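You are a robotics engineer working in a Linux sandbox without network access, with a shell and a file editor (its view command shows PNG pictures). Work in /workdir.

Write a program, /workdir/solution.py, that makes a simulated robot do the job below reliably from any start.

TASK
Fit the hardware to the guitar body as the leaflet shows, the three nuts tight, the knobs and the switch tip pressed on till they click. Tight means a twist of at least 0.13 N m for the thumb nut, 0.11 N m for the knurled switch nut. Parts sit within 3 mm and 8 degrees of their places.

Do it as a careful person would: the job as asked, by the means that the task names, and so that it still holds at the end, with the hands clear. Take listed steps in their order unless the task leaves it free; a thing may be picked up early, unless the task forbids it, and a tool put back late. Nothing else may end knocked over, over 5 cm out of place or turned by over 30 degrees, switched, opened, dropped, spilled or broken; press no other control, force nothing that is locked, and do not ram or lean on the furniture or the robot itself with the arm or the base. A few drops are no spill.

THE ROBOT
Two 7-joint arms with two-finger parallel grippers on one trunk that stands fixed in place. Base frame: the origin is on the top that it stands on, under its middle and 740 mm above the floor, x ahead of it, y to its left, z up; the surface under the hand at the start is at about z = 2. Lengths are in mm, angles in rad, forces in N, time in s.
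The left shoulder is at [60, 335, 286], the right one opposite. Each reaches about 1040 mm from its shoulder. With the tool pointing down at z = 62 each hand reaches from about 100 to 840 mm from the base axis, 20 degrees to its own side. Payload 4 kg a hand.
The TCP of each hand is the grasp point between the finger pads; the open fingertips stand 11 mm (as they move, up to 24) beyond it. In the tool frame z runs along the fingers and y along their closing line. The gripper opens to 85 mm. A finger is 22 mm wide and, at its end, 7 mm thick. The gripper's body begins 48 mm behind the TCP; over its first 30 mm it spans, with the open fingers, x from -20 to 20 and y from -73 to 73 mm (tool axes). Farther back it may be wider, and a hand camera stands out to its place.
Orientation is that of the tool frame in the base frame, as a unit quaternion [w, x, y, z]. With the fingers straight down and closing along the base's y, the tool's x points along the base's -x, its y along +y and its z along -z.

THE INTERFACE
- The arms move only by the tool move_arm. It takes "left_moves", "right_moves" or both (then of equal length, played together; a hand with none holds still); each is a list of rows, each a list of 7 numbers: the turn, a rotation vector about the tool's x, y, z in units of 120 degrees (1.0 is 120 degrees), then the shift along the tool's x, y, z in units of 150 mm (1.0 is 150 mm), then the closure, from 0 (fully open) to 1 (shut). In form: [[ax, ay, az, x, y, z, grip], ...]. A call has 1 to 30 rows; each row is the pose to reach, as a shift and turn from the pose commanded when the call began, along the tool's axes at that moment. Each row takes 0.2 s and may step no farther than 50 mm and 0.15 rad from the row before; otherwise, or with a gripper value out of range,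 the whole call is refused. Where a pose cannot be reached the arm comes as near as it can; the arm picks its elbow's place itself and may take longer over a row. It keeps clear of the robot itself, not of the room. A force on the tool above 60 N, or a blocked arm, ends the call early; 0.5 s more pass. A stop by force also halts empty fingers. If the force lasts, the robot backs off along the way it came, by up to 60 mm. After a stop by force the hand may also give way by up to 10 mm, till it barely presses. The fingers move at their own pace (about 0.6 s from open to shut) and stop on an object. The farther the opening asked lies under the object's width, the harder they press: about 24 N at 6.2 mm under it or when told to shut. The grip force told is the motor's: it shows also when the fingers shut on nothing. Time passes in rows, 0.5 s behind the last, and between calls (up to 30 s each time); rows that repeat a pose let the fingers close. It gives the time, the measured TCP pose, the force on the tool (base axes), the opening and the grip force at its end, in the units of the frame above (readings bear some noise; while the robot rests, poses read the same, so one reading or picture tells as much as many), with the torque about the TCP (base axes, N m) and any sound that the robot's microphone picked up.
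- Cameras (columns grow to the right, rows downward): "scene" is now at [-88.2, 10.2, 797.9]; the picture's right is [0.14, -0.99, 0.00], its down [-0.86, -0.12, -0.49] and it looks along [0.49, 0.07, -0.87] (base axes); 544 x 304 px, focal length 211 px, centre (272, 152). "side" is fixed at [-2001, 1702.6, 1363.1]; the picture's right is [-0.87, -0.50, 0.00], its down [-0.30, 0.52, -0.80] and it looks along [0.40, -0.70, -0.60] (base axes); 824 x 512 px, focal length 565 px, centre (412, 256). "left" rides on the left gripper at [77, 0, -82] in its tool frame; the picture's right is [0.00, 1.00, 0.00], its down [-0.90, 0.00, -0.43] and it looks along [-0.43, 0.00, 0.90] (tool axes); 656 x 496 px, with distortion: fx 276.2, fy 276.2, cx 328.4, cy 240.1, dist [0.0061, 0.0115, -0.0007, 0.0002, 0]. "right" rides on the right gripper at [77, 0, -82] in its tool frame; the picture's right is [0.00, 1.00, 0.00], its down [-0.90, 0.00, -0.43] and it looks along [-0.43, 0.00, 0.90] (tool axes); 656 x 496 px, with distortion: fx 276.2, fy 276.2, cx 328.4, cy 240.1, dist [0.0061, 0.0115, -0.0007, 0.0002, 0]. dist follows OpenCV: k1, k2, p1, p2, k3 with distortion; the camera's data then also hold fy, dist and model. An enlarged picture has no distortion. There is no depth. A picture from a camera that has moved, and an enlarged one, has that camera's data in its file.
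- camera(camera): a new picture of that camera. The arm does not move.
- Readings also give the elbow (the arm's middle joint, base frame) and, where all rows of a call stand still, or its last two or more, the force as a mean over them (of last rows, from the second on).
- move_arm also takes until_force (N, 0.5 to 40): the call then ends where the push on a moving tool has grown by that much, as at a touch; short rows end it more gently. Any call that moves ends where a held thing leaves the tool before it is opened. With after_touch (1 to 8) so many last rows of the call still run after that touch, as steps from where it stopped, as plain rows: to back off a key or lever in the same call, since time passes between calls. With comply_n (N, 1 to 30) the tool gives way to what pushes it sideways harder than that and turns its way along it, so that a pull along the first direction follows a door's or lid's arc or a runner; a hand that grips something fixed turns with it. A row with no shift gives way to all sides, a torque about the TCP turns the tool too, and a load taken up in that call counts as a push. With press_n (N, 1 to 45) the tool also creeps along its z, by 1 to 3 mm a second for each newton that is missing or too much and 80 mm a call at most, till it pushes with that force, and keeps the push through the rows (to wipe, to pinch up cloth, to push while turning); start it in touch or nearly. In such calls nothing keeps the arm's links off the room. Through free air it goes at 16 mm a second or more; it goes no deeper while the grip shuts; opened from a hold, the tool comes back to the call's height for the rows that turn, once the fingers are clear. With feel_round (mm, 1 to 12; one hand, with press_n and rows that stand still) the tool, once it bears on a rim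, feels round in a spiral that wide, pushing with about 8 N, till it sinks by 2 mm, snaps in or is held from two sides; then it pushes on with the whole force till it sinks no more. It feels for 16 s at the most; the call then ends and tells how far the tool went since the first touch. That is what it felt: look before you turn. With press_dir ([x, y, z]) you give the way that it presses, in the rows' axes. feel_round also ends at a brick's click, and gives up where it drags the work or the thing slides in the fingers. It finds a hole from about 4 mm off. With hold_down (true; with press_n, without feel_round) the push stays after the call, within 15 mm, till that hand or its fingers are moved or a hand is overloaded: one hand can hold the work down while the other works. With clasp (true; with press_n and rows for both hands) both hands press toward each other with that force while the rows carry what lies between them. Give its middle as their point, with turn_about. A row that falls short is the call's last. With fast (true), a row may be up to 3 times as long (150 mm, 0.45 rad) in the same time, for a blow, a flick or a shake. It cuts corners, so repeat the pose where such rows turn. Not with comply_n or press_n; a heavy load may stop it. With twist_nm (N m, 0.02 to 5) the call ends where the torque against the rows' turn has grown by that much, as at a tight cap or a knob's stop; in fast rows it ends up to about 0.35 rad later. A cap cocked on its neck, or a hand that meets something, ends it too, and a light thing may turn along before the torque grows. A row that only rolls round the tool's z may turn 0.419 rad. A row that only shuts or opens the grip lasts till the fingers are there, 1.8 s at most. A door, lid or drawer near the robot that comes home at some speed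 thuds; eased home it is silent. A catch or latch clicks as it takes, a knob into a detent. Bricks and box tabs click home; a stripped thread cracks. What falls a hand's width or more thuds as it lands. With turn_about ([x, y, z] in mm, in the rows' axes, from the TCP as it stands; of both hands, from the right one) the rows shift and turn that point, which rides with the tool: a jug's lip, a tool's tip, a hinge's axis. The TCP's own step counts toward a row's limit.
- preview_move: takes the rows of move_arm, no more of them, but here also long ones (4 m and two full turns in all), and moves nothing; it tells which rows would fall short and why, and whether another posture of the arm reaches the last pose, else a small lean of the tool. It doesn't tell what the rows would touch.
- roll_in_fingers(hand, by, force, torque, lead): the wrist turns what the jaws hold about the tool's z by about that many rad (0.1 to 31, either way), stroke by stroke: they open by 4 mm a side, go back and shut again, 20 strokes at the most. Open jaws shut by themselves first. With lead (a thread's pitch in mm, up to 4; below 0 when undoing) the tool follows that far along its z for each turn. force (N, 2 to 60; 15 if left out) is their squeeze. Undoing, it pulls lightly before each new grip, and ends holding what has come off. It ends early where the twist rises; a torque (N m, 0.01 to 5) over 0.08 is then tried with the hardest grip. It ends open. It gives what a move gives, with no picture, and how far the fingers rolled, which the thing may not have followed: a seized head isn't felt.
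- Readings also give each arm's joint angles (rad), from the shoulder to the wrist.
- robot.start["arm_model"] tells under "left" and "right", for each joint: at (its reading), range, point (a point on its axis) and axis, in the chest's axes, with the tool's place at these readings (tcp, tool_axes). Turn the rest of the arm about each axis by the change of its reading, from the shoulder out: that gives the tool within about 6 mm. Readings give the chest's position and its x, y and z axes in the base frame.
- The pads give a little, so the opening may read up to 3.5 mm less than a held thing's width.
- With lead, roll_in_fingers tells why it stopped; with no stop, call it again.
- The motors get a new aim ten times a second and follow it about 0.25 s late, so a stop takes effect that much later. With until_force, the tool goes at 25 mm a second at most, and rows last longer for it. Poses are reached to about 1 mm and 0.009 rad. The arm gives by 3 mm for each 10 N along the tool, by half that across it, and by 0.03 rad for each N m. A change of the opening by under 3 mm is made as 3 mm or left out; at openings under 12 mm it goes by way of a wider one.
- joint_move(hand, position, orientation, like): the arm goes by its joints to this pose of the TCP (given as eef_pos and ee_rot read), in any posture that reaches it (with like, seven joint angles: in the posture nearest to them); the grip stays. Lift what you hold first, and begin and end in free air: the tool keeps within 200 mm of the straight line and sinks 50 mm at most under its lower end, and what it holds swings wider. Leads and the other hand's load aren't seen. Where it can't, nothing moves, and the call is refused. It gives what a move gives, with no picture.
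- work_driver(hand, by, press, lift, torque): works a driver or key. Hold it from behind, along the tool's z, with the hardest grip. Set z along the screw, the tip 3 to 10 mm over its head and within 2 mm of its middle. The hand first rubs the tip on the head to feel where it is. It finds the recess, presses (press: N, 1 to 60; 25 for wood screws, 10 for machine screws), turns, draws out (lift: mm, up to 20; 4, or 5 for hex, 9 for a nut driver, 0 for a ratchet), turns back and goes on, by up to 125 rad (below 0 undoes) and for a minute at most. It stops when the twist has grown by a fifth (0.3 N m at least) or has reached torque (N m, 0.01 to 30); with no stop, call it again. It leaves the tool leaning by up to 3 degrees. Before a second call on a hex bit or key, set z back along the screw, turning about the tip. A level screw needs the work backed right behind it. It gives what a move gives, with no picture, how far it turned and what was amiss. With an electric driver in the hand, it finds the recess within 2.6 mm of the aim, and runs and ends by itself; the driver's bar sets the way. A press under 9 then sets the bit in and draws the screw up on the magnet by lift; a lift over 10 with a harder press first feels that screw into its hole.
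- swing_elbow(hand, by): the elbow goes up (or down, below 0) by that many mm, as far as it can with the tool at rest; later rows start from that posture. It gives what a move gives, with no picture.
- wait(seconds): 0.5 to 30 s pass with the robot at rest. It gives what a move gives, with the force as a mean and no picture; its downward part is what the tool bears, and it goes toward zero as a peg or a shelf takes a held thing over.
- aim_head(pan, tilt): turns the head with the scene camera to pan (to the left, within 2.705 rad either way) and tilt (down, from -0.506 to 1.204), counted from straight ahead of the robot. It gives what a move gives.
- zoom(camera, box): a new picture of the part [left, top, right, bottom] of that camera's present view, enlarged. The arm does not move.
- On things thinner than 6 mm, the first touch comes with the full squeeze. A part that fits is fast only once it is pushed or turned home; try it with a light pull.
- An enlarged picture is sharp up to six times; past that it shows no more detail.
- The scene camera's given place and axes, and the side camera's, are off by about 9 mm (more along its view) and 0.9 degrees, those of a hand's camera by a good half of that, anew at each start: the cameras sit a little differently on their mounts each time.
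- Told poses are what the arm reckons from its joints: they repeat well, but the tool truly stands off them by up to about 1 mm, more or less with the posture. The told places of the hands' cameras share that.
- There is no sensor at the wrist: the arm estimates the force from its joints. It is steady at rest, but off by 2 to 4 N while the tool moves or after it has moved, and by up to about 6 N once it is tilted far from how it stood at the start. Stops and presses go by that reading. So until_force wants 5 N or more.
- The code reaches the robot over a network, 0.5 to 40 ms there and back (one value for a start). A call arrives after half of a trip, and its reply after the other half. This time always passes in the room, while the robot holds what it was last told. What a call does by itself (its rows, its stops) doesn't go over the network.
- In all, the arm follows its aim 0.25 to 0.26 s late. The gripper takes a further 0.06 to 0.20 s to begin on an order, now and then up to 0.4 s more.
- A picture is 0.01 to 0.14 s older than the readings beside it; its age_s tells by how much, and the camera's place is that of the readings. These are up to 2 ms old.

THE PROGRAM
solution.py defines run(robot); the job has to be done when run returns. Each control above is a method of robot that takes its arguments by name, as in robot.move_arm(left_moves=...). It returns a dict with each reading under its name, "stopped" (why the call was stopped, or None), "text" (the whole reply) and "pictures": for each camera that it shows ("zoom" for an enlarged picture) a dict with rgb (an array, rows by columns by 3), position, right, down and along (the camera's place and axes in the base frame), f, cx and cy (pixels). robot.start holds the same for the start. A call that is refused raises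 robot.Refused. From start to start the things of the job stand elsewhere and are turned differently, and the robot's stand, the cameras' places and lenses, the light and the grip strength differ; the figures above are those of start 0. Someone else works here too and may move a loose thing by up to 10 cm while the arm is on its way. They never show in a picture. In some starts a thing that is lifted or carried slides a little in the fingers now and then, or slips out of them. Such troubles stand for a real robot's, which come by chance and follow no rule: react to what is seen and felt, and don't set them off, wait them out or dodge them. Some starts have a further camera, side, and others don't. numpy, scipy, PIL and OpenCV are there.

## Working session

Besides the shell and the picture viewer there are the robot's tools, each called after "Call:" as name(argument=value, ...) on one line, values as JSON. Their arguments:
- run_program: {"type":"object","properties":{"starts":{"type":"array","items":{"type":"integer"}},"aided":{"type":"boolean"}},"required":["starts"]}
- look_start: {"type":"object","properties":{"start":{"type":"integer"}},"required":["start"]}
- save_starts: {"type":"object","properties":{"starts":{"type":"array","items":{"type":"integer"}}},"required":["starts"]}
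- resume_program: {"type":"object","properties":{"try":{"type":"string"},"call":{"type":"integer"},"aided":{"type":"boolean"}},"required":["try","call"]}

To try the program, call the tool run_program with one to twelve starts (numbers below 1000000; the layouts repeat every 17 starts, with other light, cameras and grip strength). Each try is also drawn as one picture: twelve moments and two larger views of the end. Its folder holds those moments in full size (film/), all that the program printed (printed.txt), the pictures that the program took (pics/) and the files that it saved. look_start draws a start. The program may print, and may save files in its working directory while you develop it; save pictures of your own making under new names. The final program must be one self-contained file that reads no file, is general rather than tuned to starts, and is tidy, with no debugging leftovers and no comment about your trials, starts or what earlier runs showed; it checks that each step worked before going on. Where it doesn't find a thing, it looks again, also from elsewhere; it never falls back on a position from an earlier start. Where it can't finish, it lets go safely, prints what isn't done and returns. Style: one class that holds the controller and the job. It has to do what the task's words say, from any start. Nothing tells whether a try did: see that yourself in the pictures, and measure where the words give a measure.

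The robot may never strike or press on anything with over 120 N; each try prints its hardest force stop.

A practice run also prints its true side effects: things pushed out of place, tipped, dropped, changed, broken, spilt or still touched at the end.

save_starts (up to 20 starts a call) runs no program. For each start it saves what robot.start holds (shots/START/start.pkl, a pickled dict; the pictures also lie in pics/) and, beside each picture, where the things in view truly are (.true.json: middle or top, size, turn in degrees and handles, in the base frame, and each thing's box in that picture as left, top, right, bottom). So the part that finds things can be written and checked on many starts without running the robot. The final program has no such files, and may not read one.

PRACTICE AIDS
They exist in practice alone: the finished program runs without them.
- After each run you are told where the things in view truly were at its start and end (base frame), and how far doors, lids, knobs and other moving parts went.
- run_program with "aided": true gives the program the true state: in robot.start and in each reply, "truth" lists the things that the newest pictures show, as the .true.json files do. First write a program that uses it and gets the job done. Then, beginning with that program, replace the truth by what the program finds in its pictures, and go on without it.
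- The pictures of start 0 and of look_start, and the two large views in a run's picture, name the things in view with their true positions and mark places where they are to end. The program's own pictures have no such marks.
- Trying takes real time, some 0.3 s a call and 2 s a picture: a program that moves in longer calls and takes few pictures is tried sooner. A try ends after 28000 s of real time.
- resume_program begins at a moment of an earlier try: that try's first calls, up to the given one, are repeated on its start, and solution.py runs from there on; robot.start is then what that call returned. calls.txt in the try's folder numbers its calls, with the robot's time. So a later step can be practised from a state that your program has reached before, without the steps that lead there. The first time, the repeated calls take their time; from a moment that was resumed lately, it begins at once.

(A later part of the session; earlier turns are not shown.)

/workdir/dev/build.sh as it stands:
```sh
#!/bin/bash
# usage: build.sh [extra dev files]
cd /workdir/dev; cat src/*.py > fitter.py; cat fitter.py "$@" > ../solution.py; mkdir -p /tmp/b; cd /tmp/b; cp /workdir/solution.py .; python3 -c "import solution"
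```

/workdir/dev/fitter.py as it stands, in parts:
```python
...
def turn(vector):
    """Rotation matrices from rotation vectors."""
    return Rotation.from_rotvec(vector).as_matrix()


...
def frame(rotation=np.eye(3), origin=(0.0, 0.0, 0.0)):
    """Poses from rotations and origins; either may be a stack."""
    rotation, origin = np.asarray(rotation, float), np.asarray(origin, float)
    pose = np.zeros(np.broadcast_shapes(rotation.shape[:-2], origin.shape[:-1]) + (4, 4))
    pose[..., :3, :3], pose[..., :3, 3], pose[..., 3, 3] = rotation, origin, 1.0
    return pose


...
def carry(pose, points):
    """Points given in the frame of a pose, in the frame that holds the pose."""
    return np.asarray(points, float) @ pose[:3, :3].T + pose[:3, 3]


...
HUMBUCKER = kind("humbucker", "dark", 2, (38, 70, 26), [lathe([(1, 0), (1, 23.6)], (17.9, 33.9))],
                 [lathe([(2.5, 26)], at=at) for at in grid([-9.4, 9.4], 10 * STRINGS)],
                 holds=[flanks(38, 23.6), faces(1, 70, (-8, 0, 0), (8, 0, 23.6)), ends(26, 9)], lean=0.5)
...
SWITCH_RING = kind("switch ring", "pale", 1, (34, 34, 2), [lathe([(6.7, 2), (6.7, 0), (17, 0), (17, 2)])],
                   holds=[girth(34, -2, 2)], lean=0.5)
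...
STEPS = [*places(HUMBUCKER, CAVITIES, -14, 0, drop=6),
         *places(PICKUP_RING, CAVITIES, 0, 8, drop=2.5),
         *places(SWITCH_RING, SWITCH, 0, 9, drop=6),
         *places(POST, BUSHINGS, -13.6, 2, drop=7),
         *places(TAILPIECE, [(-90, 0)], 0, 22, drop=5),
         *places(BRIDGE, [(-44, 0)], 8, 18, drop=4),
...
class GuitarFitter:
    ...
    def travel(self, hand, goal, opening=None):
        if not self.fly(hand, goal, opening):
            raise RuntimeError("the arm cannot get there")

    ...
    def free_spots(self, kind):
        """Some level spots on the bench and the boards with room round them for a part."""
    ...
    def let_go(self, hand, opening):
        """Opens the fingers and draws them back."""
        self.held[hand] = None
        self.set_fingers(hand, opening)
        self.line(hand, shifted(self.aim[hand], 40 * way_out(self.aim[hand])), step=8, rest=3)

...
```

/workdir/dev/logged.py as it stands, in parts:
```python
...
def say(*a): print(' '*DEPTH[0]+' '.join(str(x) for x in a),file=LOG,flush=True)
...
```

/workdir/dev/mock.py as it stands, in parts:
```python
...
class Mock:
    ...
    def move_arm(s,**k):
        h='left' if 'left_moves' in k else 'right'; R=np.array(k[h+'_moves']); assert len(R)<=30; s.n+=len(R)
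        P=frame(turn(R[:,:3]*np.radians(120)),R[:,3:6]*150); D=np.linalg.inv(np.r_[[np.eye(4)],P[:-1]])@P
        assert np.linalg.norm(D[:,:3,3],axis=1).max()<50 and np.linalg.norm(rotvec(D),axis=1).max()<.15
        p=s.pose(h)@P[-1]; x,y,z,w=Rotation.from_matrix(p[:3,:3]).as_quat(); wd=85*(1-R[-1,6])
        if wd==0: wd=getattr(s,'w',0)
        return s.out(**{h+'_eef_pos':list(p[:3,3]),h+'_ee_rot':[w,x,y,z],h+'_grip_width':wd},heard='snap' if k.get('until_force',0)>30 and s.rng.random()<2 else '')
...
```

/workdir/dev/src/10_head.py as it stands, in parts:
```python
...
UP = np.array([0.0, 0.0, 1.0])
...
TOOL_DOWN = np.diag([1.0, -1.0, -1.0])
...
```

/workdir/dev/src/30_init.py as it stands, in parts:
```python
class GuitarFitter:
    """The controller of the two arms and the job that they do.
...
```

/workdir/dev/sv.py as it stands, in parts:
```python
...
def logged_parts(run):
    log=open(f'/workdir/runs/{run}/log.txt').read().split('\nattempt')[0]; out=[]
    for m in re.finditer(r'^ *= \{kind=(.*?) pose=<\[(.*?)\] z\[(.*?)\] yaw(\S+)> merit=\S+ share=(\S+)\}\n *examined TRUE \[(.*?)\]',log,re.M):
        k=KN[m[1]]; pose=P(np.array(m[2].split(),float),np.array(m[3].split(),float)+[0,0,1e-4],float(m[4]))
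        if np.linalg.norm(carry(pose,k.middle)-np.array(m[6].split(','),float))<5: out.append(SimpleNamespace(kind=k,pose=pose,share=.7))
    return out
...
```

```bash
cd /workdir/dev; cat > flat.py <<'E'

def TWEAK(f):
    ALL=list(STEPS); STEPS[:]=[ALL[4]]
    _m=GuitarFitter.missing
    GuitarFitter.missing=lambda f,kind: _m(f,kind) if kind is SWITCH_RING else 0
    _i=GuitarFitter.insert; n=[0]
    def insert(f,hand,step):
        if n[0]>=3: return _i(f,hand,step)
        S=f.free_spots(HUMBUCKER); S=S[(abs(S[:,0]-380)<200)&(S[:,1]<f.body[1,3]+100)]
        low=S[S[:,2]<5]; high=S[S[:,2]>5]
        p=[low[0],high[0] if len(high) else low[-1],carry(f.body,[50,-75,0])][n[0]]; n[0]+=1
        say('LAY DOWN at',p)
        goal=frame(turn(np.pi*UP)@TOOL_DOWN,p+34*UP)
        f.travel(hand,goal); f.last_seen=p; f.let_go(hand,50); f.setbacks=-1
        raise RuntimeError('laid down for practice')
    GuitarFitter.insert=insert
E
./build.sh logged.py flat.py
```

```text
(no output)
```

Call:
run_program(starts=[374,404], aided=true)

```text
start 374: the program ran to its end; ended at 3486 s after 1772 calls; force stops 0; side effects: none; picture: runs/028_start374/film.png
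truly, at the start (base frame, mm): guitar body middle [365.0, 7.0, 37.0], turned -90.0 degrees; humbucker middle [565.0, -281.0, 13.0], turned 40.0 degrees; pickup ring middle [361.0, -260.0, 22.0], turned -179.0 degrees; humbucker middle [208.0, -295.0, 26.0], turned 55.0 degrees; pickup ring middle [446.0, -422.0, 15.0], turned 22.0 degrees; bridge post middle [362.0, 259.0, 20.0], turned -51.0 degrees; bridge middle [164.0, 357.0, 7.0], turned -163.0 degrees; tailpiece middle [282.0, 469.0, 7.0], turned 136.0 degrees; switch ring middle [483.0, -279.0, 27.0], turned -90.0 degrees; black volume knob middle [293.0, 346.0, 27.0], turned -16.0 degrees; cream tone knob middle [565.0, 312.0, 9.0], turned 156.0 degrees; black volume knob middle [413.0, 245.0, 10.0], turned 122.0 degrees; cream tone knob middle [253.0, 335.0, 27.0], turned 21.0 degrees; switch tip middle [452.0, -235.0, 6.0], turned 78.0 degrees; knob board middle [375.0, 335.0, 9.0], turned -90.0 degrees; guitar leaflet middle [634.0, 10.0, 133.0], turned -90.0 degrees
truly, at the end (base frame, mm): guitar body middle [365.0, 7.0, 37.0], turned -90.0 degrees; humbucker middle [565.0, -281.0, 13.0], turned 40.0 degrees; pickup ring middle [362.0, -261.0, 22.0], turned -180.0 degrees; bridge post middle [113.0, 160.0, 16.0], turned -146.0 degrees; humbucker middle [204.0, -297.0, 25.0], turned 52.0 degrees; pickup ring middle [447.0, -423.0, 15.0], turned 22.0 degrees; bridge post middle [362.0, 259.0, 20.0], turned -51.0 degrees; bridge middle [164.0, 357.0, 7.0], turned -163.0 degrees; tailpiece middle [282.0, 469.0, 7.0], turned 136.0 degrees; switch ring middle [315.0, -324.0, 19.0], turned -30.0 degrees; thumb nut middle [155.0, 195.0, 6.0], turned -21.0 degrees; black volume knob middle [293.0, 346.0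, 27.0], turned -16.0 degrees; cream tone knob middle [565.0, 312.0, 9.0], turned 156.0 degrees; thumb nut middle [182.0, 128.0, 6.0], turned -76.0 degrees; black volume knob middle [413.0, 245.0, 10.0], turned 122.0 degrees; cream tone knob middle [253.0, 335.0, 27.0], turned 21.0 degrees
switch ring: laid down for practice
switch ring: laid down for practice
switch ring: the fingers did not close on it as they should
switch ring: the fingers did not close on it as they should
switch ring: the fingers did not close on it as they should
switch ring: the fingers did not close on it as they should
switch ring: the fingers did not close on it as they should
switch ring: the fingers did not close on it as they should
switch ring: the fingers did not close on it as they should
switch ring: the fingers did not close on it as they should
switch ring: the fingers did not close on it as they should
switch ring: the fingers did not close on it as they should
switch ring: the fingers did not close on it as they should
wivel(hand) > 1 and len(poses) > 6 and not self.held[hand]) or not self.passable(hand, poses):
                                                                                 ~~~~~~~~~~~~~^^^^^^^^^^^^^
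  File "solution.py", line 1075, in passable
    and "fall short" not in self.robot.preview_move(**self.rows(hand, some, winding))["text"])
                            ~~~~~~~~~~~~~~~~~~~~~~~^^^^^^^^^^^^^^^^^^^^^^^^^^^^^^^^^^
  File "solution.py", line 1924, in g
    if s.t>6200 or s.nz>480: raise Abort('too long')
                             ^^^^^^^^^^^^^^^^^^^^^^^
<run_path>.Abort: too long

start 404: the program ran to its end; ended at 299 s after 129 calls; force stops 0; side effects: gb switch ring is still touched; picture: runs/028_start404/film.png
truly, at the start (base frame, mm): guitar body middle [344.0, -7.0, 37.0], turned -88.0 degrees; humbucker middle [171.0, -361.0, 13.0], turned -168.0 degrees; pickup ring middle [467.0, -440.0, 4.0], turned -173.0 degrees; humbucker middle [309.0, -366.0, 31.0], turned -69.0 degrees; pickup ring middle [551.0, -362.0, 15.0], turned 28.0 degrees; bridge post middle [312.0, 246.0, 16.0], turned 102.0 degrees; bridge middle [592.0, 330.0, 7.0], turned -84.0 degrees; tailpiece middle [431.0, 434.0, 10.0], turned 90.0 degrees; switch ring middle [483.0, -279.0, 27.0], turned -90.0 degrees; black volume knob middle [235.0, 401.0, 27.0], turned -100.0 degrees; cream tone knob middle [311.0, 446.0, 9.0], turned -107.0 degrees; black volume knob middle [177.0, 372.0, 9.0], turned -122.0 degrees; cream tone knob middle [481.0, 319.0, 27.0], turned -83.0 degrees; switch tip middle [399.0, -246.0, 23.0], turned 162.0 degrees; guitar leaflet middle [634.0, 10.0, 133.0], turned -90.0 degrees; pickup board middle [375.0, -315.0, 16.0], turned -90.0 degrees
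truly, at the end (base frame, mm): guitar body middle [344.0, -7.0, 37.0], turned -88.0 degrees; humbucker middle [171.0, -361.0, 13.0], turned -168.0 degrees; pickup ring middle [467.0, -440.0, 4.0], turned -173.0 degrees; humbucker middle [309.0, -366.0, 31.0], turned -69.0 degrees; pickup ring middle [551.0, -362.0, 15.0], turned 28.0 degrees; bridge post middle [312.0, 246.0, 16.0], turned 102.0 degrees; bridge middle [592.0, 330.0, 7.0], turned -84.0 degrees; tailpiece middle [431.0, 434.0, 10.0], turned 90.0 degrees; switch ring middle [483.0, -280.0, 77.0], turned -90.0 degrees; black volume knob middle [235.0, 401.0, 27.0], turned -100.0 degrees; cream tone knob middle [311.0, 446.0, 9.0], turned -107.0 degrees; black volume knob middle [177.0, 372.0, 9.0], turned -122.0 degrees; cream tone knob middle [481.0, 319.0, 27.0], turned -83.0 degrees; knurled switch nut middle [184.0, -297.0, 4.0], turned 7.0 degrees; pickup board middle [375.0, -315.0, 16.0], turned -90.0 degrees; guitar leaflet middle [634.0, 10.0, 133.0], turned -90.0 degrees
                                          ~~~~~~~~~~~~^^^^^^
  File "solution.py", line 1941, in g
    try: r=f(*a,**k)
           ~^^^^^^^^
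  File "solution.py", line 1830, in attempt
    self.fetch(step)
    ~~~~~~~~~~^^^^^^
  File "solution.py", line 1825, in fetch
    return self.insert(hand, step) if self.held[hand].fits else self.set_down(hand, step)
           ~~~~~~~~~~~^^^^^^^^^^^^
  File "solution.py", line 2011, in insert
    p=[low[0],high[0] if len(high) else low[-1],carry(f.body,[50,-75,0])][n[0]]; n[0]+=1
       ~~~^^^
IndexError: index 0 is out of bounds for axis 0 with size 0
```

```bash
cd /workdir/dev; sed -n '/^attempt/,$p' ../runs/028_start374/log.txt | grep -E "^ *(attempt|= \{part|drag|set_down|examined|width|touching|#[0-9]+ move_arm|= None|LAY|!!|refit|find_bench|take_stock)" | sed -E 's/merit=\S+ //; s/M\[[^]]*\] //; s/STOP=stopped in row[^{]*/STOP /; s/  +/ /g' | cut -c1-250 | head -75
```

```text
attempt [step0] #128 t291.4 cpu43
 = {part={kind=switch ring pose=<[ 483.32 -278.09 25.2 ] z[-0. -0. 1.] yaw-91.60> share=0.836} hand=right width=34 pose=<[ 483.32 -278.19 45.88] z[ 0. 0. -1.] yaw13.40> gap=6. direct=True cost=0.892}
 refit [v30] moved [ 0.01 -0.14 -0.3 ] rot [ 0.08 -0.43 0. ] share 0.82
 #133 move_arm right [8.] -> t300.4 [483.4, -278.8, 46.8] F[-1.1, 0.2, 1.0] w46.1 STOP=None {}
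 #135 move_arm right [14.] -> t303.4 [483.3, -278.5, 60.6] F[-1.3, -0.1, -0.2] w32.9 STOP=None {}
 width 32.9 inhand <[-0. 0. 20.68] z[ 0. 0. -1.] yaw105.00>
 LAY DOWN at [ 340. -440. 0.]
 !! laid down for practice
attempt [step0] #141 t320.9 cpu45
 take_stock [[v31 v32] 3] #147 t327.8 cpu45
 examined TRUE [340.0, -442.0, 1.0] yaw78.0 T0 z[0.0, 2.0] est [ 340.71 -440.82 -0.44] switch ring 0.76 z[-0.01 0.05 1. ]
 = {part={kind=switch ring pose=<[ 340.73 -440.86 -1.44] z[-0.01 0.05 1. ] yaw107.19> share=0.761} hand=right width=34 pose=<[ 339.32 -436.31 21. ] z[-0.04 0.12 -0.99] yaw-72.81> gap=6. direct=True cost=3.087}
 refit [v35] moved [-0.22 0.27 0.07] rot [1.2 0.19 0. ] share 0.84
 #158 move_arm right [8.] -> t343.1 [338.9, -436.2, 23.1] F[-0.7, 1.8, 4.2] w46.3 STOP=None {}
 #160 move_arm right [14.] -> t346.3 [339.2, -436.1, 36.0] F[-0.6, 1.0, -0.9] w31.7 STOP=None {}
 width 31.7 inhand <[ 7.5 0. 21.68] z[-0.17 0. -0.98] yaw180.00>
 LAY DOWN at [ 324. -328. 18.]
 !! laid down for practice
attempt [step0] #167 t367.9 cpu50
 take_stock [[v36 v37] 3] #173 t376.0 cpu50
 examined TRUE [314.0, -328.0, 19.0] yaw-25.0 T0 z[18.0, 20.0] est [ 315.27 -327.88 17.41] switch ring 0.79 z[ 0. -0.01 1. ]
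 = {part={kind=switch ring pose=<[ 315.26 -327.88 16.41] z[ 0. -0.01 1. ] yaw-61.85> share=0.788} hand=left width=34 pose=<[ 315.34 -328.01 38.08] z[-0. 0.01 -1. ] yaw-61.85> gap=6. direct=True cost=4.31}
 refit [v40] moved [-1.03 0.7 0.16] rot [-0.14 -0.04 -0. ] share 0.82
 #189 move_arm left [8.] -> t414.9 [314.3, -328.7, 39.5] F[0.1, -0.8, 3.8] w46.3 STOP=None {}
 !! the fingers did not close on it as they should
 !! the fingers did not close on it as they should
attempt [step0] #192 t420.1 cpu55
 take_stock [[v41 v42] 3] #198 t425.6 cpu55
 examined TRUE [314.0, -329.0, 19.0] yaw-26.0 T0 z[18.0, 20.0] est [ 313.85 -328.16 18.41] switch ring 0.52 z[0.02 0. 1. ]
 examined nothing for switch ring at [ 186. -284. 0.]
 examined nothing for switch ring at [ 442. -390. 0.]
 examined nothing for switch ring at [ 348. -222. 0.]
 = {part={kind=switch ring pose=<[ 313.83 -328.16 17.41] z[0.02 0. 1. ] yaw12.67> share=0.52} hand=left width=34 pose=<[ 314.25 -328.07 39.09] z[-0.02 -0. -1. ] yaw-2.33> gap=6. direct=True cost=12.121}
 refit [v53] moved [-0.26 0.34 -0.55] rot [ 0.23 -0.98 -0. ] share 0.83
 #233 move_arm left [8.] -> t477.3 [313.1, -328.8, 39.5] F[1.0, -0.1, 1.1] w46.1 STOP=None {}
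 !! the fingers did not close on it as they should
 !! the fingers did not close on it as they should
attempt [step0] #236 t482.6 cpu73
 take_stock [[v54 v55] 3] #242 t489.2 cpu74
 examined TRUE [314.0, -328.0, 19.0] yaw-25.0 T0 z[18.0, 20.0] est [ 314.05 -327.24 17.94] switch ring 0.52 z[-0.03 -0.02 1. ]
 examined nothing for switch ring at [ 188. -280. 0.]
 examined nothing for switch ring at [ 436. -382. 0.]
 examined nothing for switch ring at [ 350. -222. 0.]
 take_stock [[v67 v68 v69 v70 v71 v72 v73 v74 v75 v76 v77 v78] 8] #319 t612.8 cpu96
 examined TRUE [314.0, -328.0, 19.0] yaw-25.0 T0 z[18.0, 20.0] est [ 313.98 -327.13 18.13] switch ring 0.52 z[-0.01 -0.01 1. ]
 examined nothing for switch ring at [258. 444. 0.]
 examined nothing for switch ring at [304. 494. 0.]
 examined nothing for switch ring at [680. 248. 0.]
 examined TRUE [565.0, 312.0, 9.0] yaw156.0 T0 z[0.0, 18.0] est [563.97 312.08 8.91] cream tone knob 0.55 z[0. 0.02 1. ]
 examined nothing for switch ring at [684. 270. 0.]
 examined nothing for switch ring at [280. 468. 0.]
 examined nothing for switch ring at [260. 64. 0.]
 examined TRUE [113.0, 160.0, 16.0] yaw-146.0 T0 z[0.0, 32.0] est [113.13 162.18 16.67] bridge post 0.71 z[-0. -0.01 1. ]
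 examined nothing for switch ring at [ 466. -134. 0.]
 examined nothing for switch ring at [ 352. -292. 0.]
 = {part={kind=switch ring pose=<[ 314. -327.12 17.13] z[-0.01 -0.01 1. ] yaw-138.99> share=0.52} hand=left width=34 pose=<[ 313.68 -327.4 38.8 ] z[ 0.01 0.01 -1. ] yaw41.01> gap=6. direct=True cost=12.472}
 refit [v107] moved [-0.43 -0.01 -0.18] rot [ 0.09 -0.1 0. ] share 0.82
 #414 move_arm left [8.] -> t817.0 [313.1, -328.8, 39.7] F[0.9, -2.4, 2.1] w46.1 STOP=None {}
 !! the fingers did not close on it as they should
 !! the fingers did not close on it as they should
attempt [step0] #417 t823.0 cpu167
 take_stock [[v108 v109] 3] #423 t832.1 cpu167
 examined TRUE [319.0, -334.0, 19.0] yaw-24.0 T0 z[18.0, 20.0] est [ 318.27 -332.52 18.57] switch ring 0.52 z[0. 0.04 1. ]
 examined nothing for switch ring at [ 186. -282. 0.]
 examined nothing for switch ring at [ 352. -222. 0.]
 examined nothing for switch ring at [ 572. -264. 0.]
 = {part={kind=switch ring pose=<[ 318.27 -332.55 17.57] z[0. 0.04 1. ] yaw89.72> share=0.52} hand=left width=34 pose=<[ 318.27 -331.77 39.23] z[-0. -0.04 -1. ] yaw-105.29> gap=6. direct=True cost=12.402}
 refit [v121] moved [ 0.06 -0.31 -0.22] rot [-0.06 -0.05 0. ] share 0.84
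 #461 move_arm left [8.] -> t890.9 [318.0, -332.8, 40.1] F[1.0, -1.0, 2.2] w46.1 STOP=None {}
 !! the fingers did not close on it as they should
 !! the fingers did not close on it as they should
attempt [step0] #464 t896.3 cpu184
 take_stock [[v122 v123] 3] #470 t901.4 cpu184
 examined TRUE [319.0, -334.0, 19.0] yaw-22.0 T0 z[18.0, 20.0] est [ 318.52 -333.24 17.84] switch ring 0.52 z[ 0.05 0.02 -1. ]
 examined nothing for switch ring at [ 186. -282. 0.]
```

```bash
cd /workdir/dev; sed -n 187,191p ../runs/028_start374/calls.txt; cat > ../solution.py <<'E'
import numpy as np
def run(robot):
    def mv(dz,w,n=3,**k):
        r=robot.move_arm(left_moves=[[0,0,0,0,0,dz/150,1-w/85]]*n,**k)
        return r
    def show(t,r): print(t,r['left_eef_pos'],r['left_force'],r['left_moment'],'w',r['left_grip_width'],r['left_grasp_force'],(r['stopped'] or '')[:30])
    show('rest',mv(0,46,6))
    for depth,w in ((0,0),(0,30),(1.5,0),(3,0),(5,0),(-1,0),(-2,0),(1.5,30),(3,30)):
        r=mv(depth,46,5); show(f'-- depth {depth} ask {w} open',r)
        show('   shut',mv(0,w,4))
        show('   up  ',mv(-8-depth,w,5))
        t=robot.zoom(camera='left',box=[200,250,456,440]).get('truth') or []
        print('   ',[(x['centre'],x['tilt']) for x in t if x['name']=='switch ring'])
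        mv(6,w,4); mv(0,46,4); mv(2,46,3)
E
```

```text
187 412.1 s zoom
188 413.4 s move_arm
189 414.9 s move_arm
190 416.2 s move_arm
191 418.1 s move_arm
```

Call:
resume_program(try="028_start374", call=189, aided=true)

```text
start 374: the program ran to its end; ended at 497 s after 64 calls; force stops 0; side effects: none; picture: runs/029_start374/film.png
truly, at the start (base frame, mm): guitar body middle [365.0, 7.0, 37.0], turned -90.0 degrees; humbucker middle [565.0, -281.0, 13.0], turned 40.0 degrees; pickup ring middle [361.0, -260.0, 22.0], turned -179.0 degrees; humbucker middle [208.0, -295.0, 26.0], turned 55.0 degrees; pickup ring middle [446.0, -422.0, 15.0], turned 22.0 degrees; bridge post middle [362.0, 259.0, 20.0], turned -51.0 degrees; bridge middle [164.0, 357.0, 7.0], turned -163.0 degrees; tailpiece middle [282.0, 469.0, 7.0], turned 136.0 degrees; switch ring middle [483.0, -279.0, 27.0], turned -90.0 degrees; black volume knob middle [293.0, 346.0, 27.0], turned -16.0 degrees; cream tone knob middle [565.0, 312.0, 9.0], turned 156.0 degrees; black volume knob middle [413.0, 245.0, 10.0], turned 122.0 degrees; cream tone knob middle [253.0, 335.0, 27.0], turned 21.0 degrees; switch tip middle [452.0, -235.0, 6.0], turned 78.0 degrees; knob board middle [375.0, 335.0, 9.0], turned -90.0 degrees; guitar leaflet middle [634.0, 10.0, 133.0], turned -90.0 degrees
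truly, at the end (base frame, mm): guitar body middle [365.0, 7.0, 37.0], turned -90.0 degrees; humbucker middle [565.0, -281.0, 13.0], turned 40.0 degrees; pickup ring middle [361.0, -259.0, 22.0], turned -180.0 degrees; humbucker middle [207.0, -295.0, 26.0], turned 55.0 degrees; pickup ring middle [446.0, -422.0, 15.0], turned 22.0 degrees; bridge post middle [362.0, 259.0, 20.0], turned -51.0 degrees; bridge middle [164.0, 357.0, 7.0], turned -163.0 degrees; tailpiece middle [282.0, 469.0, 7.0], turned 136.0 degrees; switch ring middle [315.0, -330.0, 19.0], turned -27.0 degrees; thumb nut middle [155.0, 195.0, 6.0], turned -21.0 degrees; black volume knob middle [293.0, 346.0, 27.0], turned -16.0 degrees; cream tone knob middle [565.0, 312.0, 9.0], turned 156.0 degrees; thumb nut middle [182.0, 128.0, 6.0], turned -76.0 degrees; black volume knob middle [413.0, 245.0, 10.0], turned 122.0 degrees; cream tone knob middle [253.0, 335.0, 27.0], turned 21.0 degrees; knurled switch nut middle [216.0, -409.0, 4.0], turned -21.0 degrees

    [([314.0, -328.0, 19.0], 0)]
-- depth 0 ask 30 open [314.3, -328.5, 39.6] [0.8, 0.1, 4.1] [0.02, -0.08, -0.17] w 46.1 0.3 
   shut [315.4, -328.7, 43.0] [1.9, -1.3, 6.8] [0.08, 0.25, -0.09] w 30.5 0.2 
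   up   [313.8, -328.5, 46.5] [0.7, -0.7, 0.8] [0.12, 0.05, -0.19] w 30.5 0.0 
    [([313.0, -328.0, 19.0], 0)]
-- depth 1.5 ask 0 open [314.5, -328.7, 39.5] [-1.2, 1.9, 3.9] [-0.02, -0.24, 0.0] w 46.8 0.6 
   shut [315.4, -329.8, 43.6] [0.6, -0.2, 9.5] [0.15, -0.1, -0.08] w 0.0 19.9 
   up   [314.0, -327.9, 46.8] [0.9, -1.7, 0.2] [0.25, -0.04, -0.02] w 0.0 24.1 stopped in row 4 (left hand): 
    [([312.0, -330.0, 19.0], 0)]
-- depth 3 ask 0 open [313.8, -328.1, 39.3] [-2.5, 1.4, 4.3] [-0.03, -0.26, 0.01] w 46.1 0.8 
   shut [318.0, -328.6, 43.6] [2.6, -0.6, 12.5] [0.25, -0.08, 0.02] w 0.0 19.6 
   up   [313.9, -327.7, 47.0] [0.4, -0.1, 0.3] [0.05, -0.04, -0.1] w 0.0 24.2 stopped in row 4 (left hand): 
    [([311.0, -331.0, 19.0], 0)]
-- depth 5 ask 0 open [313.7, -328.1, 39.2] [0.0, 2.2, 7.6] [0.15, 0.02, -0.02] w 46.3 0.6 
   shut [317.3, -329.4, 44.0] [1.6, 0.4, 11.9] [0.01, -0.2, -0.13] w 0.0 19.9 
   up   [314.2, -327.3, 47.0] [0.7, 1.1, 0.7] [-0.1, 0.02, -0.02] w 0.0 23.8 stopped in row 4 (left hand): 
    [([313.0, -330.0, 19.0], 0)]
-- depth -1 ask 0 open [313.9, -327.8, 39.5] [0.6, -1.6, 0.8] [0.17, 0.06, -0.09] w 46.1 0.0 
   shut [314.6, -328.5, 43.8] [0.8, -0.9, 6.4] [-0.07, -0.07, -0.12] w 0.0 19.6 
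   up   [313.9, -327.6, 46.7] [0.6, 0.0, -0.2] [-0.03, -0.04, -0.15] w 0.0 24.0 stopped in row 4 (left hand): 
    [([316.0, -329.0, 19.0], 0)]
-- depth -2 ask 0 open [313.6, -327.6, 40.9] [1.8, -0.5, 1.6] [0.06, 0.11, -0.08] w 46.1 0.0 
   shut [314.1, -328.3, 43.7] [0.3, -2.0, 4.1] [0.29, -0.28, -0.1] w 0.0 20.4 
   up   [313.3, -327.2, 46.8] [2.3, -0.3, 0.6] [0.1, 0.15, -0.08] w 0.0 22.3 stopped in row 4 (left hand): 
    [([315.0, -329.0, 19.0], 0)]
-- depth 1.5 ask 30 open [313.2, -327.8, 39.4] [-0.9, 1.3, 4.2] [-0.09, -0.18, -0.08] w 46.1 0.1 
   shut [315.2, -328.5, 43.6] [2.2, -0.6, 8.3] [0.03, 0.25, -0.06] w 26.4 1.5 
   up   [313.0, -327.7, 47.3] [1.9, -1.8, -1.9] [0.34, 0.26, -0.08] w 29.5 0.0 
    [([316.0, -329.0, 19.0], 0)]
-- depth 3 ask 30 open [313.1, -327.4, 39.7] [0.4, 1.7, 7.6] [0.23, -0.04, -0.06] w 45.6 0.5 
   shut [314.4, -328.9, 44.0] [1.0, 0.0, 3.7] [0.17, 0.04, 0.0] w 20.4 0.2 stopped in row 1 (left hand): 
   up   [314.2, -328.8, 53.4] [-0.5, -1.1, 1.4] [0.2, -0.15, -0.06] w 30.5 0.0 
    [([315.0, -330.0, 19.0], 0)]
```

```bash
cd /workdir/runs; for r in 024_* 025_* 026_* 027_* 028_* 029_*; do echo $r $(stat -c %y $r/solution.py | cut -c12-19) $(stat -c %y $r/film.png | cut -c12-19) pics $(ls $r/pics/*.png | wc -l) first $(stat -c %y $(ls $r/pics/*.png | head -1) | cut -c12-19) last $(stat -c %y $(ls -t $r/pics/*.png | head -1) | cut -c12-19) log $(stat -c %y $r/log.txt 2>/dev/null| cut -c12-19); done; uptime; ps aux --sort=-%cpu | head -4 | cut -c1-150
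```

```text
024_start392 05:29:41 00:00:00 pics 181 first 00:00:00 last 00:00:00 log 06:26:53
024_start393 05:29:42 00:00:00 pics 218 first 00:00:00 last 00:00:00 log 06:28:27
024_start397 05:29:42 00:00:00 pics 488 first 00:00:00 last 00:00:00 log 06:52:16
024_start400 05:30:19 00:00:00 pics 218 first 00:00:00 last 00:00:00 log 06:32:01
024_start401 05:29:42 00:00:00 pics 97 first 00:00:00 last 00:00:00 log 05:46:49
025_start402 07:08:47 00:00:00 pics 302 first 00:00:00 last 00:00:00 log 08:10:14
025_start404 07:08:45 00:00:00 pics 240 first 00:00:00 last 00:00:00 log 08:05:01
026_start414 08:38:17 00:00:00 pics 210 first 00:00:00 last 00:00:00 log 09:31:09
026_start418 08:38:16 00:00:00 pics 223 first 00:00:00 last 00:00:00 log 09:34:29
027_start406 09:37:42 00:00:00 pics 183 first 00:00:00 last 00:00:00 log 10:29:13
027_start407 09:37:42 00:00:00 pics 213 first 00:00:00 last 00:00:00 log 10:33:15
028_start374 10:36:23 00:00:00 pics 488 first 00:00:00 last 00:00:00 log 11:50:06
028_start404 10:36:22 00:00:00 pics 38 first 00:00:00 last 00:00:00 log 10:40:41
029_start374 11:53:51 00:00:00 pics 9 first 00:00:00 last 00:00:00 log
 12:02:02 up 18:42,  0 users,  load average: 0.02, 0.03, 0.08
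USER       PID %CPU %MEM    VSZ   RSS TTY      STAT START   TIME COMMAND
agent    21772  6.1  0.0   5904  3228 ?        S    12:02   0:00 bash /dev/fd/3
root         1  0.2  0.3  64272 12832 ?        S<Ll Dec26   3:14 /process_api --firecracker-init --addr 0.0.0.0:2024 --max-ws-buffer-size 32768 --bloc
```

```bash
cd /workdir/runs; for r in 014_* 016_* 023_*; do echo $r $(stat -c %y $r/solution.py | cut -c12-19) $(stat -c %y $r/log.txt 2>/dev/null| cut -c12-19) $(grep ^END $r/log.txt | cut -c1-40); done; cat > ../solution.py <<'E'
import numpy as np
from scipy.spatial.transform import Rotation as R
def run(robot):
    st=dict(aim=None)
    def T(rv=(0,0,0),p=(0,0,0)):
        m=np.eye(4); m[:3,:3]=R.from_rotvec(rv).as_matrix(); m[:3,3]=p; return m
    cur=[np.eye(4)]
    def mv(P,w,n=2,**k):
        D=np.linalg.inv(cur[0])@P; rv=R.from_matrix(D[:3,:3]).as_rotvec(); m=max(1,int(np.ceil(np.linalg.norm(rv)/.12)))
        rows=[[*(rv*s/np.radians(120)),*(D[:3,3]*s/150),1-w/85] for s in list(np.arange(1,m+1)/m)+[1]*(n-1)]
        r=robot.move_arm(left_moves=rows,**k); cur[0]=P; return r
    def s(r): return f"z{r['left_eef_pos'][2]} Fz{r['left_force'][2]} w{r['left_grip_width']} g{r['left_grasp_force']} {'STOP' if r['stopped'] else ''}"
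    def pose(tilt,x,depth):
        # the pad's point (x, tip) lies on the floor point under the ring's middle
        return T(p=(0,0,22.0+depth))@T((0,np.radians(tilt),0))@T(p=(-x,0,-23.7))
    up=lambda P,d:T(p=(0,0,-d))@P
    for tilt,x,depth,ws in ((0,0,1.5,(37,33.5)),(0,0,1.5,(36,32.5)),(0,0,0,(36,32.5)),(8,-7.5,1.5,(20,)),(8,-7.5,1.5,(36,32.5)),(20,-8,1,(20,)),(20,-8,1,(36,32.5)),(40,-9,0,(20,))):
        P=pose(tilt,x,depth); mv(up(P,7),46,2); a=s(mv(P,46,4)); b=[s(mv(P,w,2)) for w in ws]; c=mv(up(P,8),ws[-1],4)
        print(tilt,x,depth,ws,'|',a,'|',b[-1],'|',s(c),'HELD' if c['left_grasp_force']>3 and c['left_grip_width']>28 else 'no')
        if c['left_grasp_force']>3: mv(up(P,2),ws[-1],3); mv(up(P,2),46,2)
        mv(up(P,7),46,2)
E
```

```text
014_start1 20:09:26 20:43:53 END cpu 216.937044347 calls 777 pics 197
014_start10 20:08:55 20:30:03 END cpu 57.839111023 calls 284 pics 61
014_start2 20:08:56 20:25:39 END cpu 70.355510501 calls 291 pics 49
014_start3 20:08:57 20:52:54 END cpu 367.652572663 calls 973 pics 240
014_start4 20:09:27 20:22:19 END cpu 74.519768698 calls 300 pics 54
014_start5 20:08:55 21:36:26 END cpu 889.986910687 calls 2178 pics 59
014_start6 20:09:26 20:32:28 END cpu 74.236232408 calls 351 pics 63
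014_start8 20:09:25 20:24:50 END cpu 155.698283734 calls 349 pics 73
016_start357 23:42:47 00:43:43 END done 17 t 2234.6 cpu 193.952214282 c
016_start358 23:43:10 00:34:12 END done 13 t 1843.1 cpu 116.813613512 c
016_start360 23:43:14 00:37:31 END done 17 t 2042.3 cpu 123.496928513 c
016_start362 23:43:11 00:18:00 END done 7 t 1517.8 cpu 207.47498621 cal
016_start364 23:42:47 00:44:29 END done 17 t 2211.3 cpu 198.681143029 c
016_start365 23:42:47 01:22:08 END done 10 t 4193.1 cpu 587.046150568 c
016_start369 23:42:45 00:49:45 END done 17 t 2514.0 cpu 216.590903645 c
016_start371 23:43:14 00:18:10 END done 7 t 1556.5 cpu 181.942559578 ca
023_start374 03:40:22 04:12:53 END done 4 t 1425.5 cpu 397.638587141 ca
023_start378 03:40:23 04:39:32 END done 17 t 2231.7 cpu 274.488658412 c
023_start379 03:40:46 04:40:50 END done 17 t 2415.5 cpu 292.192495638 c
023_start382 03:40:23 04:39:47 END done 17 t 2251.2 cpu 305.046131376 c
023_start388 03:40:23 04:45:52 END done 17 t 2527.4 cpu 459.686182252 c
023_start390 03:40:48 05:09:10 END done 8 t 3998.0 cpu 1744.439217602 c
```

Call:
resume_program(try="028_start374", call=189, aided=true)

```text
start 374: the program ran to its end; ended at 479 s after 51 calls; force stops 0; side effects: none; picture: runs/030_start374/film.png
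truly, at the start (base frame, mm): guitar body middle [365.0, 7.0, 37.0], turned -90.0 degrees; humbucker middle [565.0, -281.0, 13.0], turned 40.0 degrees; pickup ring middle [361.0, -260.0, 22.0], turned -179.0 degrees; humbucker middle [208.0, -295.0, 26.0], turned 55.0 degrees; pickup ring middle [446.0, -422.0, 15.0], turned 22.0 degrees; bridge post middle [362.0, 259.0, 20.0], turned -51.0 degrees; bridge middle [164.0, 357.0, 7.0], turned -163.0 degrees; tailpiece middle [282.0, 469.0, 7.0], turned 136.0 degrees; switch ring middle [483.0, -279.0, 27.0], turned -90.0 degrees; black volume knob middle [293.0, 346.0, 27.0], turned -16.0 degrees; cream tone knob middle [565.0, 312.0, 9.0], turned 156.0 degrees; black volume knob middle [413.0, 245.0, 10.0], turned 122.0 degrees; cream tone knob middle [253.0, 335.0, 27.0], turned 21.0 degrees; switch tip middle [452.0, -235.0, 6.0], turned 78.0 degrees; knob board middle [375.0, 335.0, 9.0], turned -90.0 degrees; guitar leaflet middle [634.0, 10.0, 133.0], turned -90.0 degrees
truly, at the end (base frame, mm): guitar body middle [365.0, 7.0, 37.0], turned -90.0 degrees; humbucker middle [565.0, -281.0, 13.0], turned 40.0 degrees; pickup ring middle [361.0, -260.0, 22.0], turned -179.0 degrees; humbucker middle [208.0, -295.0, 26.0], turned 55.0 degrees; pickup ring middle [446.0, -422.0, 15.0], turned 22.0 degrees; bridge middle [164.0, 357.0, 7.0], turned -163.0 degrees; tailpiece middle [282.0, 469.0, 7.0], turned 136.0 degrees; switch ring middle [311.0, -326.0, 19.0], turned -32.0 degrees; thumb nut middle [155.0, 195.0, 6.0], turned -21.0 degrees; thumb nut middle [182.0, 128.0, 6.0], turned -76.0 degrees; knurled switch nut middle [216.0, -409.0, 4.0], turned -21.0 degrees; switch tip middle [452.0, -235.0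, 6.0], turned 78.0 degrees; pickup board middle [375.0, -315.0, 16.0], turned -90.0 degrees; patch plug middle [114.0, -769.0, 6.0], turned 4.0 degrees; power plug middle [42.0, -729.0, 6.0], turned 178.0 degrees; pedalboard middle [265.0, -990.0, 41.0], turned -90.0 degrees
0 0 1.5 (37, 33.5) | z39.4 Fz0.3 w46.1 g0.0  | z42.7 Fz5.1 w31.7 g0.7  | z47.0 Fz0.6 w34.3 g0.0  no
0 0 1.5 (36, 32.5) | z39.4 Fz1.6 w46.3 g0.2  | z43.0 Fz5.7 w30.7 g1.4  | z47.8 Fz-0.9 w33.6 g0.2 STOP no
0 0 0 (36, 32.5) | z41.4 Fz1.1 w46.3 g0.1  | z42.2 Fz4.5 w32.4 g0.5  | z48.4 Fz0.5 w32.4 g0.0  no
8 -7.5 1.5 (20,) | z40.7 Fz0.8 w46.3 g0.0  | z45.0 Fz5.6 w20.4 g0.0  | z48.2 Fz0.4 w20.4 g0.0  no
8 -7.5 1.5 (36, 32.5) | z40.5 Fz1.8 w46.3 g0.2  | z42.8 Fz6.9 w31.9 g3.0  | z47.7 Fz0.8 w33.1 g0.1 STOP no
20 -8 1 (20,) | z41.6 Fz3.6 w46.3 g0.5  | z43.5 Fz4.6 w31.7 g29.2  | z48.5 Fz1.5 w31.7 g29.0  HELD
20 -8 1 (36, 32.5) | z41.6 Fz2.9 w46.1 g0.0  | z43.3 Fz3.6 w31.7 g3.8  | z48.6 Fz0.0 w31.7 g3.2  HELD
40 -9 0 (20,) | z41.5 Fz2.0 w46.1 g0.0  | z42.8 Fz5.6 w31.7 g29.1  | z48.7 Fz0.5 w31.7 g29.5  HELD
```

```bash
cd /workdir; python3 - <<'E'
s=open('solution.py').read()
a=s.index("    for tilt,x,depth,ws in"); b=s.index("\n",a)
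s=s[:a]+"    for tilt,x,depth,ws in ((20,-7.5,0,(0,)),(20,-5.5,0,(0,)),(20,-10,0,(0,)),(20,-7.5,2,(0,)),(20,-7.5,-1.5,(0,)),(30,-7.5,0,(0,)),(30,-5.5,-1,(0,)),(30,-10,1,(0,)),(30,-7.5,-2,(0,)),(-20,7.5,0,(0,)),(-30,7.5,0,(0,)),(14,-7.5,1,(0,))):"+s[b:]
s=s.replace("mv(up(P,7),46,2); a=s","mv(up(P,7),46,3); a=s").replace("        mv(up(P,7),46,2)\n","        mv(up(P,7),46,2)\n        print('    ',[x['centre'] for x in robot.zoom(camera='left',box=[200,250,456,440]).get('truth') or [] if x['name']=='switch ring'])\n")
open('solution.py','w').write(s)
E
```

```text
(no output)
```

Call:
resume_program(try="028_start374", call=189, aided=true)

```text
start 374: the program ran to its end; ended at 521 s after 96 calls; force stops 0; side effects: none; picture: runs/031_start374/film.png
truly, at the start (base frame, mm): guitar body middle [365.0, 7.0, 37.0], turned -90.0 degrees; humbucker middle [565.0, -281.0, 13.0], turned 40.0 degrees; pickup ring middle [361.0, -260.0, 22.0], turned -179.0 degrees; humbucker middle [208.0, -295.0, 26.0], turned 55.0 degrees; pickup ring middle [446.0, -422.0, 15.0], turned 22.0 degrees; bridge post middle [362.0, 259.0, 20.0], turned -51.0 degrees; bridge middle [164.0, 357.0, 7.0], turned -163.0 degrees; tailpiece middle [282.0, 469.0, 7.0], turned 136.0 degrees; switch ring middle [483.0, -279.0, 27.0], turned -90.0 degrees; black volume knob middle [293.0, 346.0, 27.0], turned -16.0 degrees; cream tone knob middle [565.0, 312.0, 9.0], turned 156.0 degrees; black volume knob middle [413.0, 245.0, 10.0], turned 122.0 degrees; cream tone knob middle [253.0, 335.0, 27.0], turned 21.0 degrees; switch tip middle [452.0, -235.0, 6.0], turned 78.0 degrees; knob board middle [375.0, 335.0, 9.0], turned -90.0 degrees; guitar leaflet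 middle [634.0, 10.0, 133.0], turned -90.0 degrees
truly, at the end (base frame, mm): guitar body middle [365.0, 7.0, 37.0], turned -90.0 degrees; humbucker middle [565.0, -281.0, 13.0], turned 40.0 degrees; pickup ring middle [354.0, -263.0, 22.0], turned -158.0 degrees; humbucker middle [205.0, -297.0, 25.0], turned 52.0 degrees; pickup ring middle [447.0, -425.0, 15.0], turned 22.0 degrees; bridge middle [164.0, 357.0, 7.0], turned -163.0 degrees; tailpiece middle [282.0, 469.0, 7.0], turned 136.0 degrees; switch ring middle [328.0, -356.0, 19.0], turned -24.0 degrees; thumb nut middle [155.0, 195.0, 6.0], turned -21.0 degrees; thumb nut middle [182.0, 128.0, 6.0], turned -76.0 degrees; knurled switch nut middle [216.0, -409.0, 4.0], turned -21.0 degrees; switch tip middle [452.0, -235.0, 6.0], turned 78.0 degrees; pickup board middle [376.0, -317.0, 16.0], turned -90.0 degrees; patch plug middle [114.0, -769.0, 6.0], turned 4.0 degrees; power plug middle [42.0, -729.0, 6.0], turned 178.0 degrees; pedalboard middle [265.0, -990.0, 41.0], turned -90.0 degrees
20 -7.5 0 (0,) | z41.9 Fz0.9 w46.3 g0.1  | z45.7 Fz5.7 w0.0 g19.9  | z49.7 Fz0.2 w0.0 g22.7 STOP no
     [[332.0, -319.0, 19.0]]
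20 -5.5 0 (0,) | z43.6 Fz4.3 w46.1 g0.1  | z45.7 Fz6.3 w0.0 g20.3  | z49.0 Fz-0.1 w0.0 g22.2 STOP no
     [[326.0, -322.0, 19.0]]
20 -10 0 (0,) | z43.5 Fz2.1 w46.1 g0.1  | z45.7 Fz6.7 w0.0 g19.7  | z50.1 Fz0.6 w0.0 g24.2 STOP no
     [[322.0, -325.0, 19.0]]
20 -7.5 2 (0,) | z41.8 Fz5.0 w46.1 g1.0  | z45.6 Fz8.7 w0.0 g20.2  | z46.8 Fz0.2 w0.0 g21.1 STOP no
     [[316.0, -335.0, 19.0]]
20 -7.5 -1.5 (0,) | z42.1 Fz-0.3 w46.1 g0.0  | z45.7 Fz5.8 w0.0 g20.4  | z50.4 Fz0.3 w0.0 g24.4 STOP no
     [[322.0, -333.0, 19.0]]
30 -7.5 0 (0,) | z41.8 Fz2.0 w46.1 g0.2  | z44.3 Fz7.9 w0.0 g20.3  | z48.4 Fz0.5 w0.0 g15.8 STOP no
     [[325.0, -348.0, 19.0]]
30 -5.5 -1 (0,) | z41.8 Fz3.2 w46.1 g0.2  | z43.8 Fz7.5 w0.0 g19.7  | z47.8 Fz-0.5 w0.0 g24.1 STOP no
     [[324.0, -348.0, 19.0]]
30 -10 1 (0,) | z41.8 Fz3.7 w46.1 g0.2  | z43.6 Fz6.2 w0.0 g20.3  | z47.8 Fz0.2 w0.0 g21.5 STOP no
     [[324.0, -348.0, 19.0]]
30 -7.5 -2 (0,) | z41.9 Fz2.0 w46.1 g0.1  | z43.7 Fz4.5 w0.0 g20.2  | z48.6 Fz0.0 w0.0 g23.7 STOP no
     [[324.0, -348.0, 19.0]]
-20 7.5 0 (0,) | z41.1 Fz3.7 w46.1 g0.4  | z42.8 Fz5.8 w0.0 g20.6  | z47.1 Fz0.3 w0.0 g24.4 STOP no
     [[326.0, -354.0, 19.0]]
-30 7.5 0 (0,) | z40.5 Fz3.7 w46.1 g0.3  | z42.7 Fz7.0 w0.0 g19.7  | z45.5 Fz0.2 w0.0 g21.2 STOP no
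     [[326.0, -354.0, 19.0]]
14 -7.5 1 (0,) | z41.5 Fz11.4 w47.3 g1.9  | z43.1 Fz9.9 w0.0 g20.4  | z43.3 Fz2.5 w0.0 g24.9 STOP no
     [[328.0, -356.0, 19.0]]
```

```bash
cd /workdir; cat > solution.py <<'E'
import numpy as np
from scipy.spatial.transform import Rotation as R
def run(robot):
    def T(rv=(0,0,0),p=(0,0,0)):
        m=np.eye(4); m[:3,:3]=R.from_rotvec(rv).as_matrix(); m[:3,3]=p; return m
    w,x,y,z=robot.start['left_ee_rot']; A=R.from_quat([x,y,z,w]).as_matrix()
    cur=[np.eye(4)]; off=np.zeros(3)
    def mv(P,w,n=2,**k):
        D=np.linalg.inv(cur[0])@P; rv=R.from_matrix(D[:3,:3]).as_rotvec(); m=max(1,int(np.ceil(np.linalg.norm(rv)/.12)),int(np.linalg.norm(D[:3,3])/40)+1)
        rows=[[*(rv*s/np.radians(120)),*(D[:3,3]*s/150),1-w/85] for s in list(np.arange(1,m+1)/m)+[1]*(n-1)]
        r=robot.move_arm(left_moves=rows,**k); cur[0]=P; return r
    def s(r): return f"z{r['left_eef_pos'][2]} Fz{r['left_force'][2]} w{r['left_grip_width']} g{r['left_grasp_force']} {'STOP' if r['stopped'] else ''}"
    def pose(tilt,x,depth):
        # the pad's corner lies depth under the floor and x short of the ring's middle
        return T(p=off+(-np.sign(tilt)*x,0,20.9+depth))@T((0,np.radians(tilt),0))@T(p=(11*np.sign(tilt),0,-23.7))
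    up=lambda P,d:T(p=(0,0,-d))@P
    for tilt,x,depth,w in ((30,0,2,26),(30,1.5,2,26),(30,-1.5,2,26),(20,0,2,26),(20,1.5,2,26),(40,0,2,26),(40,1.5,2,26),(30,0,0.5,26),(30,0,3.5,26),(30,1,2,0),(20,0,2,0),(30,3,2,26),(40,0,2,0)):
        P=pose(tilt,x,depth); mv(up(P,8),46,3); a=s(mv(P,46,4)); b=s(mv(P,w,2)); c=mv(up(P,9),w,4)
        held=c['left_grasp_force']>3 and c['left_grip_width']>28
        if held: mv(up(P,3),w,3); mv(up(P,3),46,2)
        else: mv(up(P,9),46,2)
        mv(up(P,9),46,2)
        t=[x['centre'] for x in robot.zoom(camera='left',box=[150,200,500,490]).get('truth') or [] if x['name']=='switch ring']
        print(tilt,x,depth,w,'|',a,'|',b,'|',s(c),'HELD' if held else 'no',t)
        if t: off=A.T@((np.array(t[0])-[314,-328,19])*[1,1,0]); off[2]=0
E
```

```text
(no output)
```

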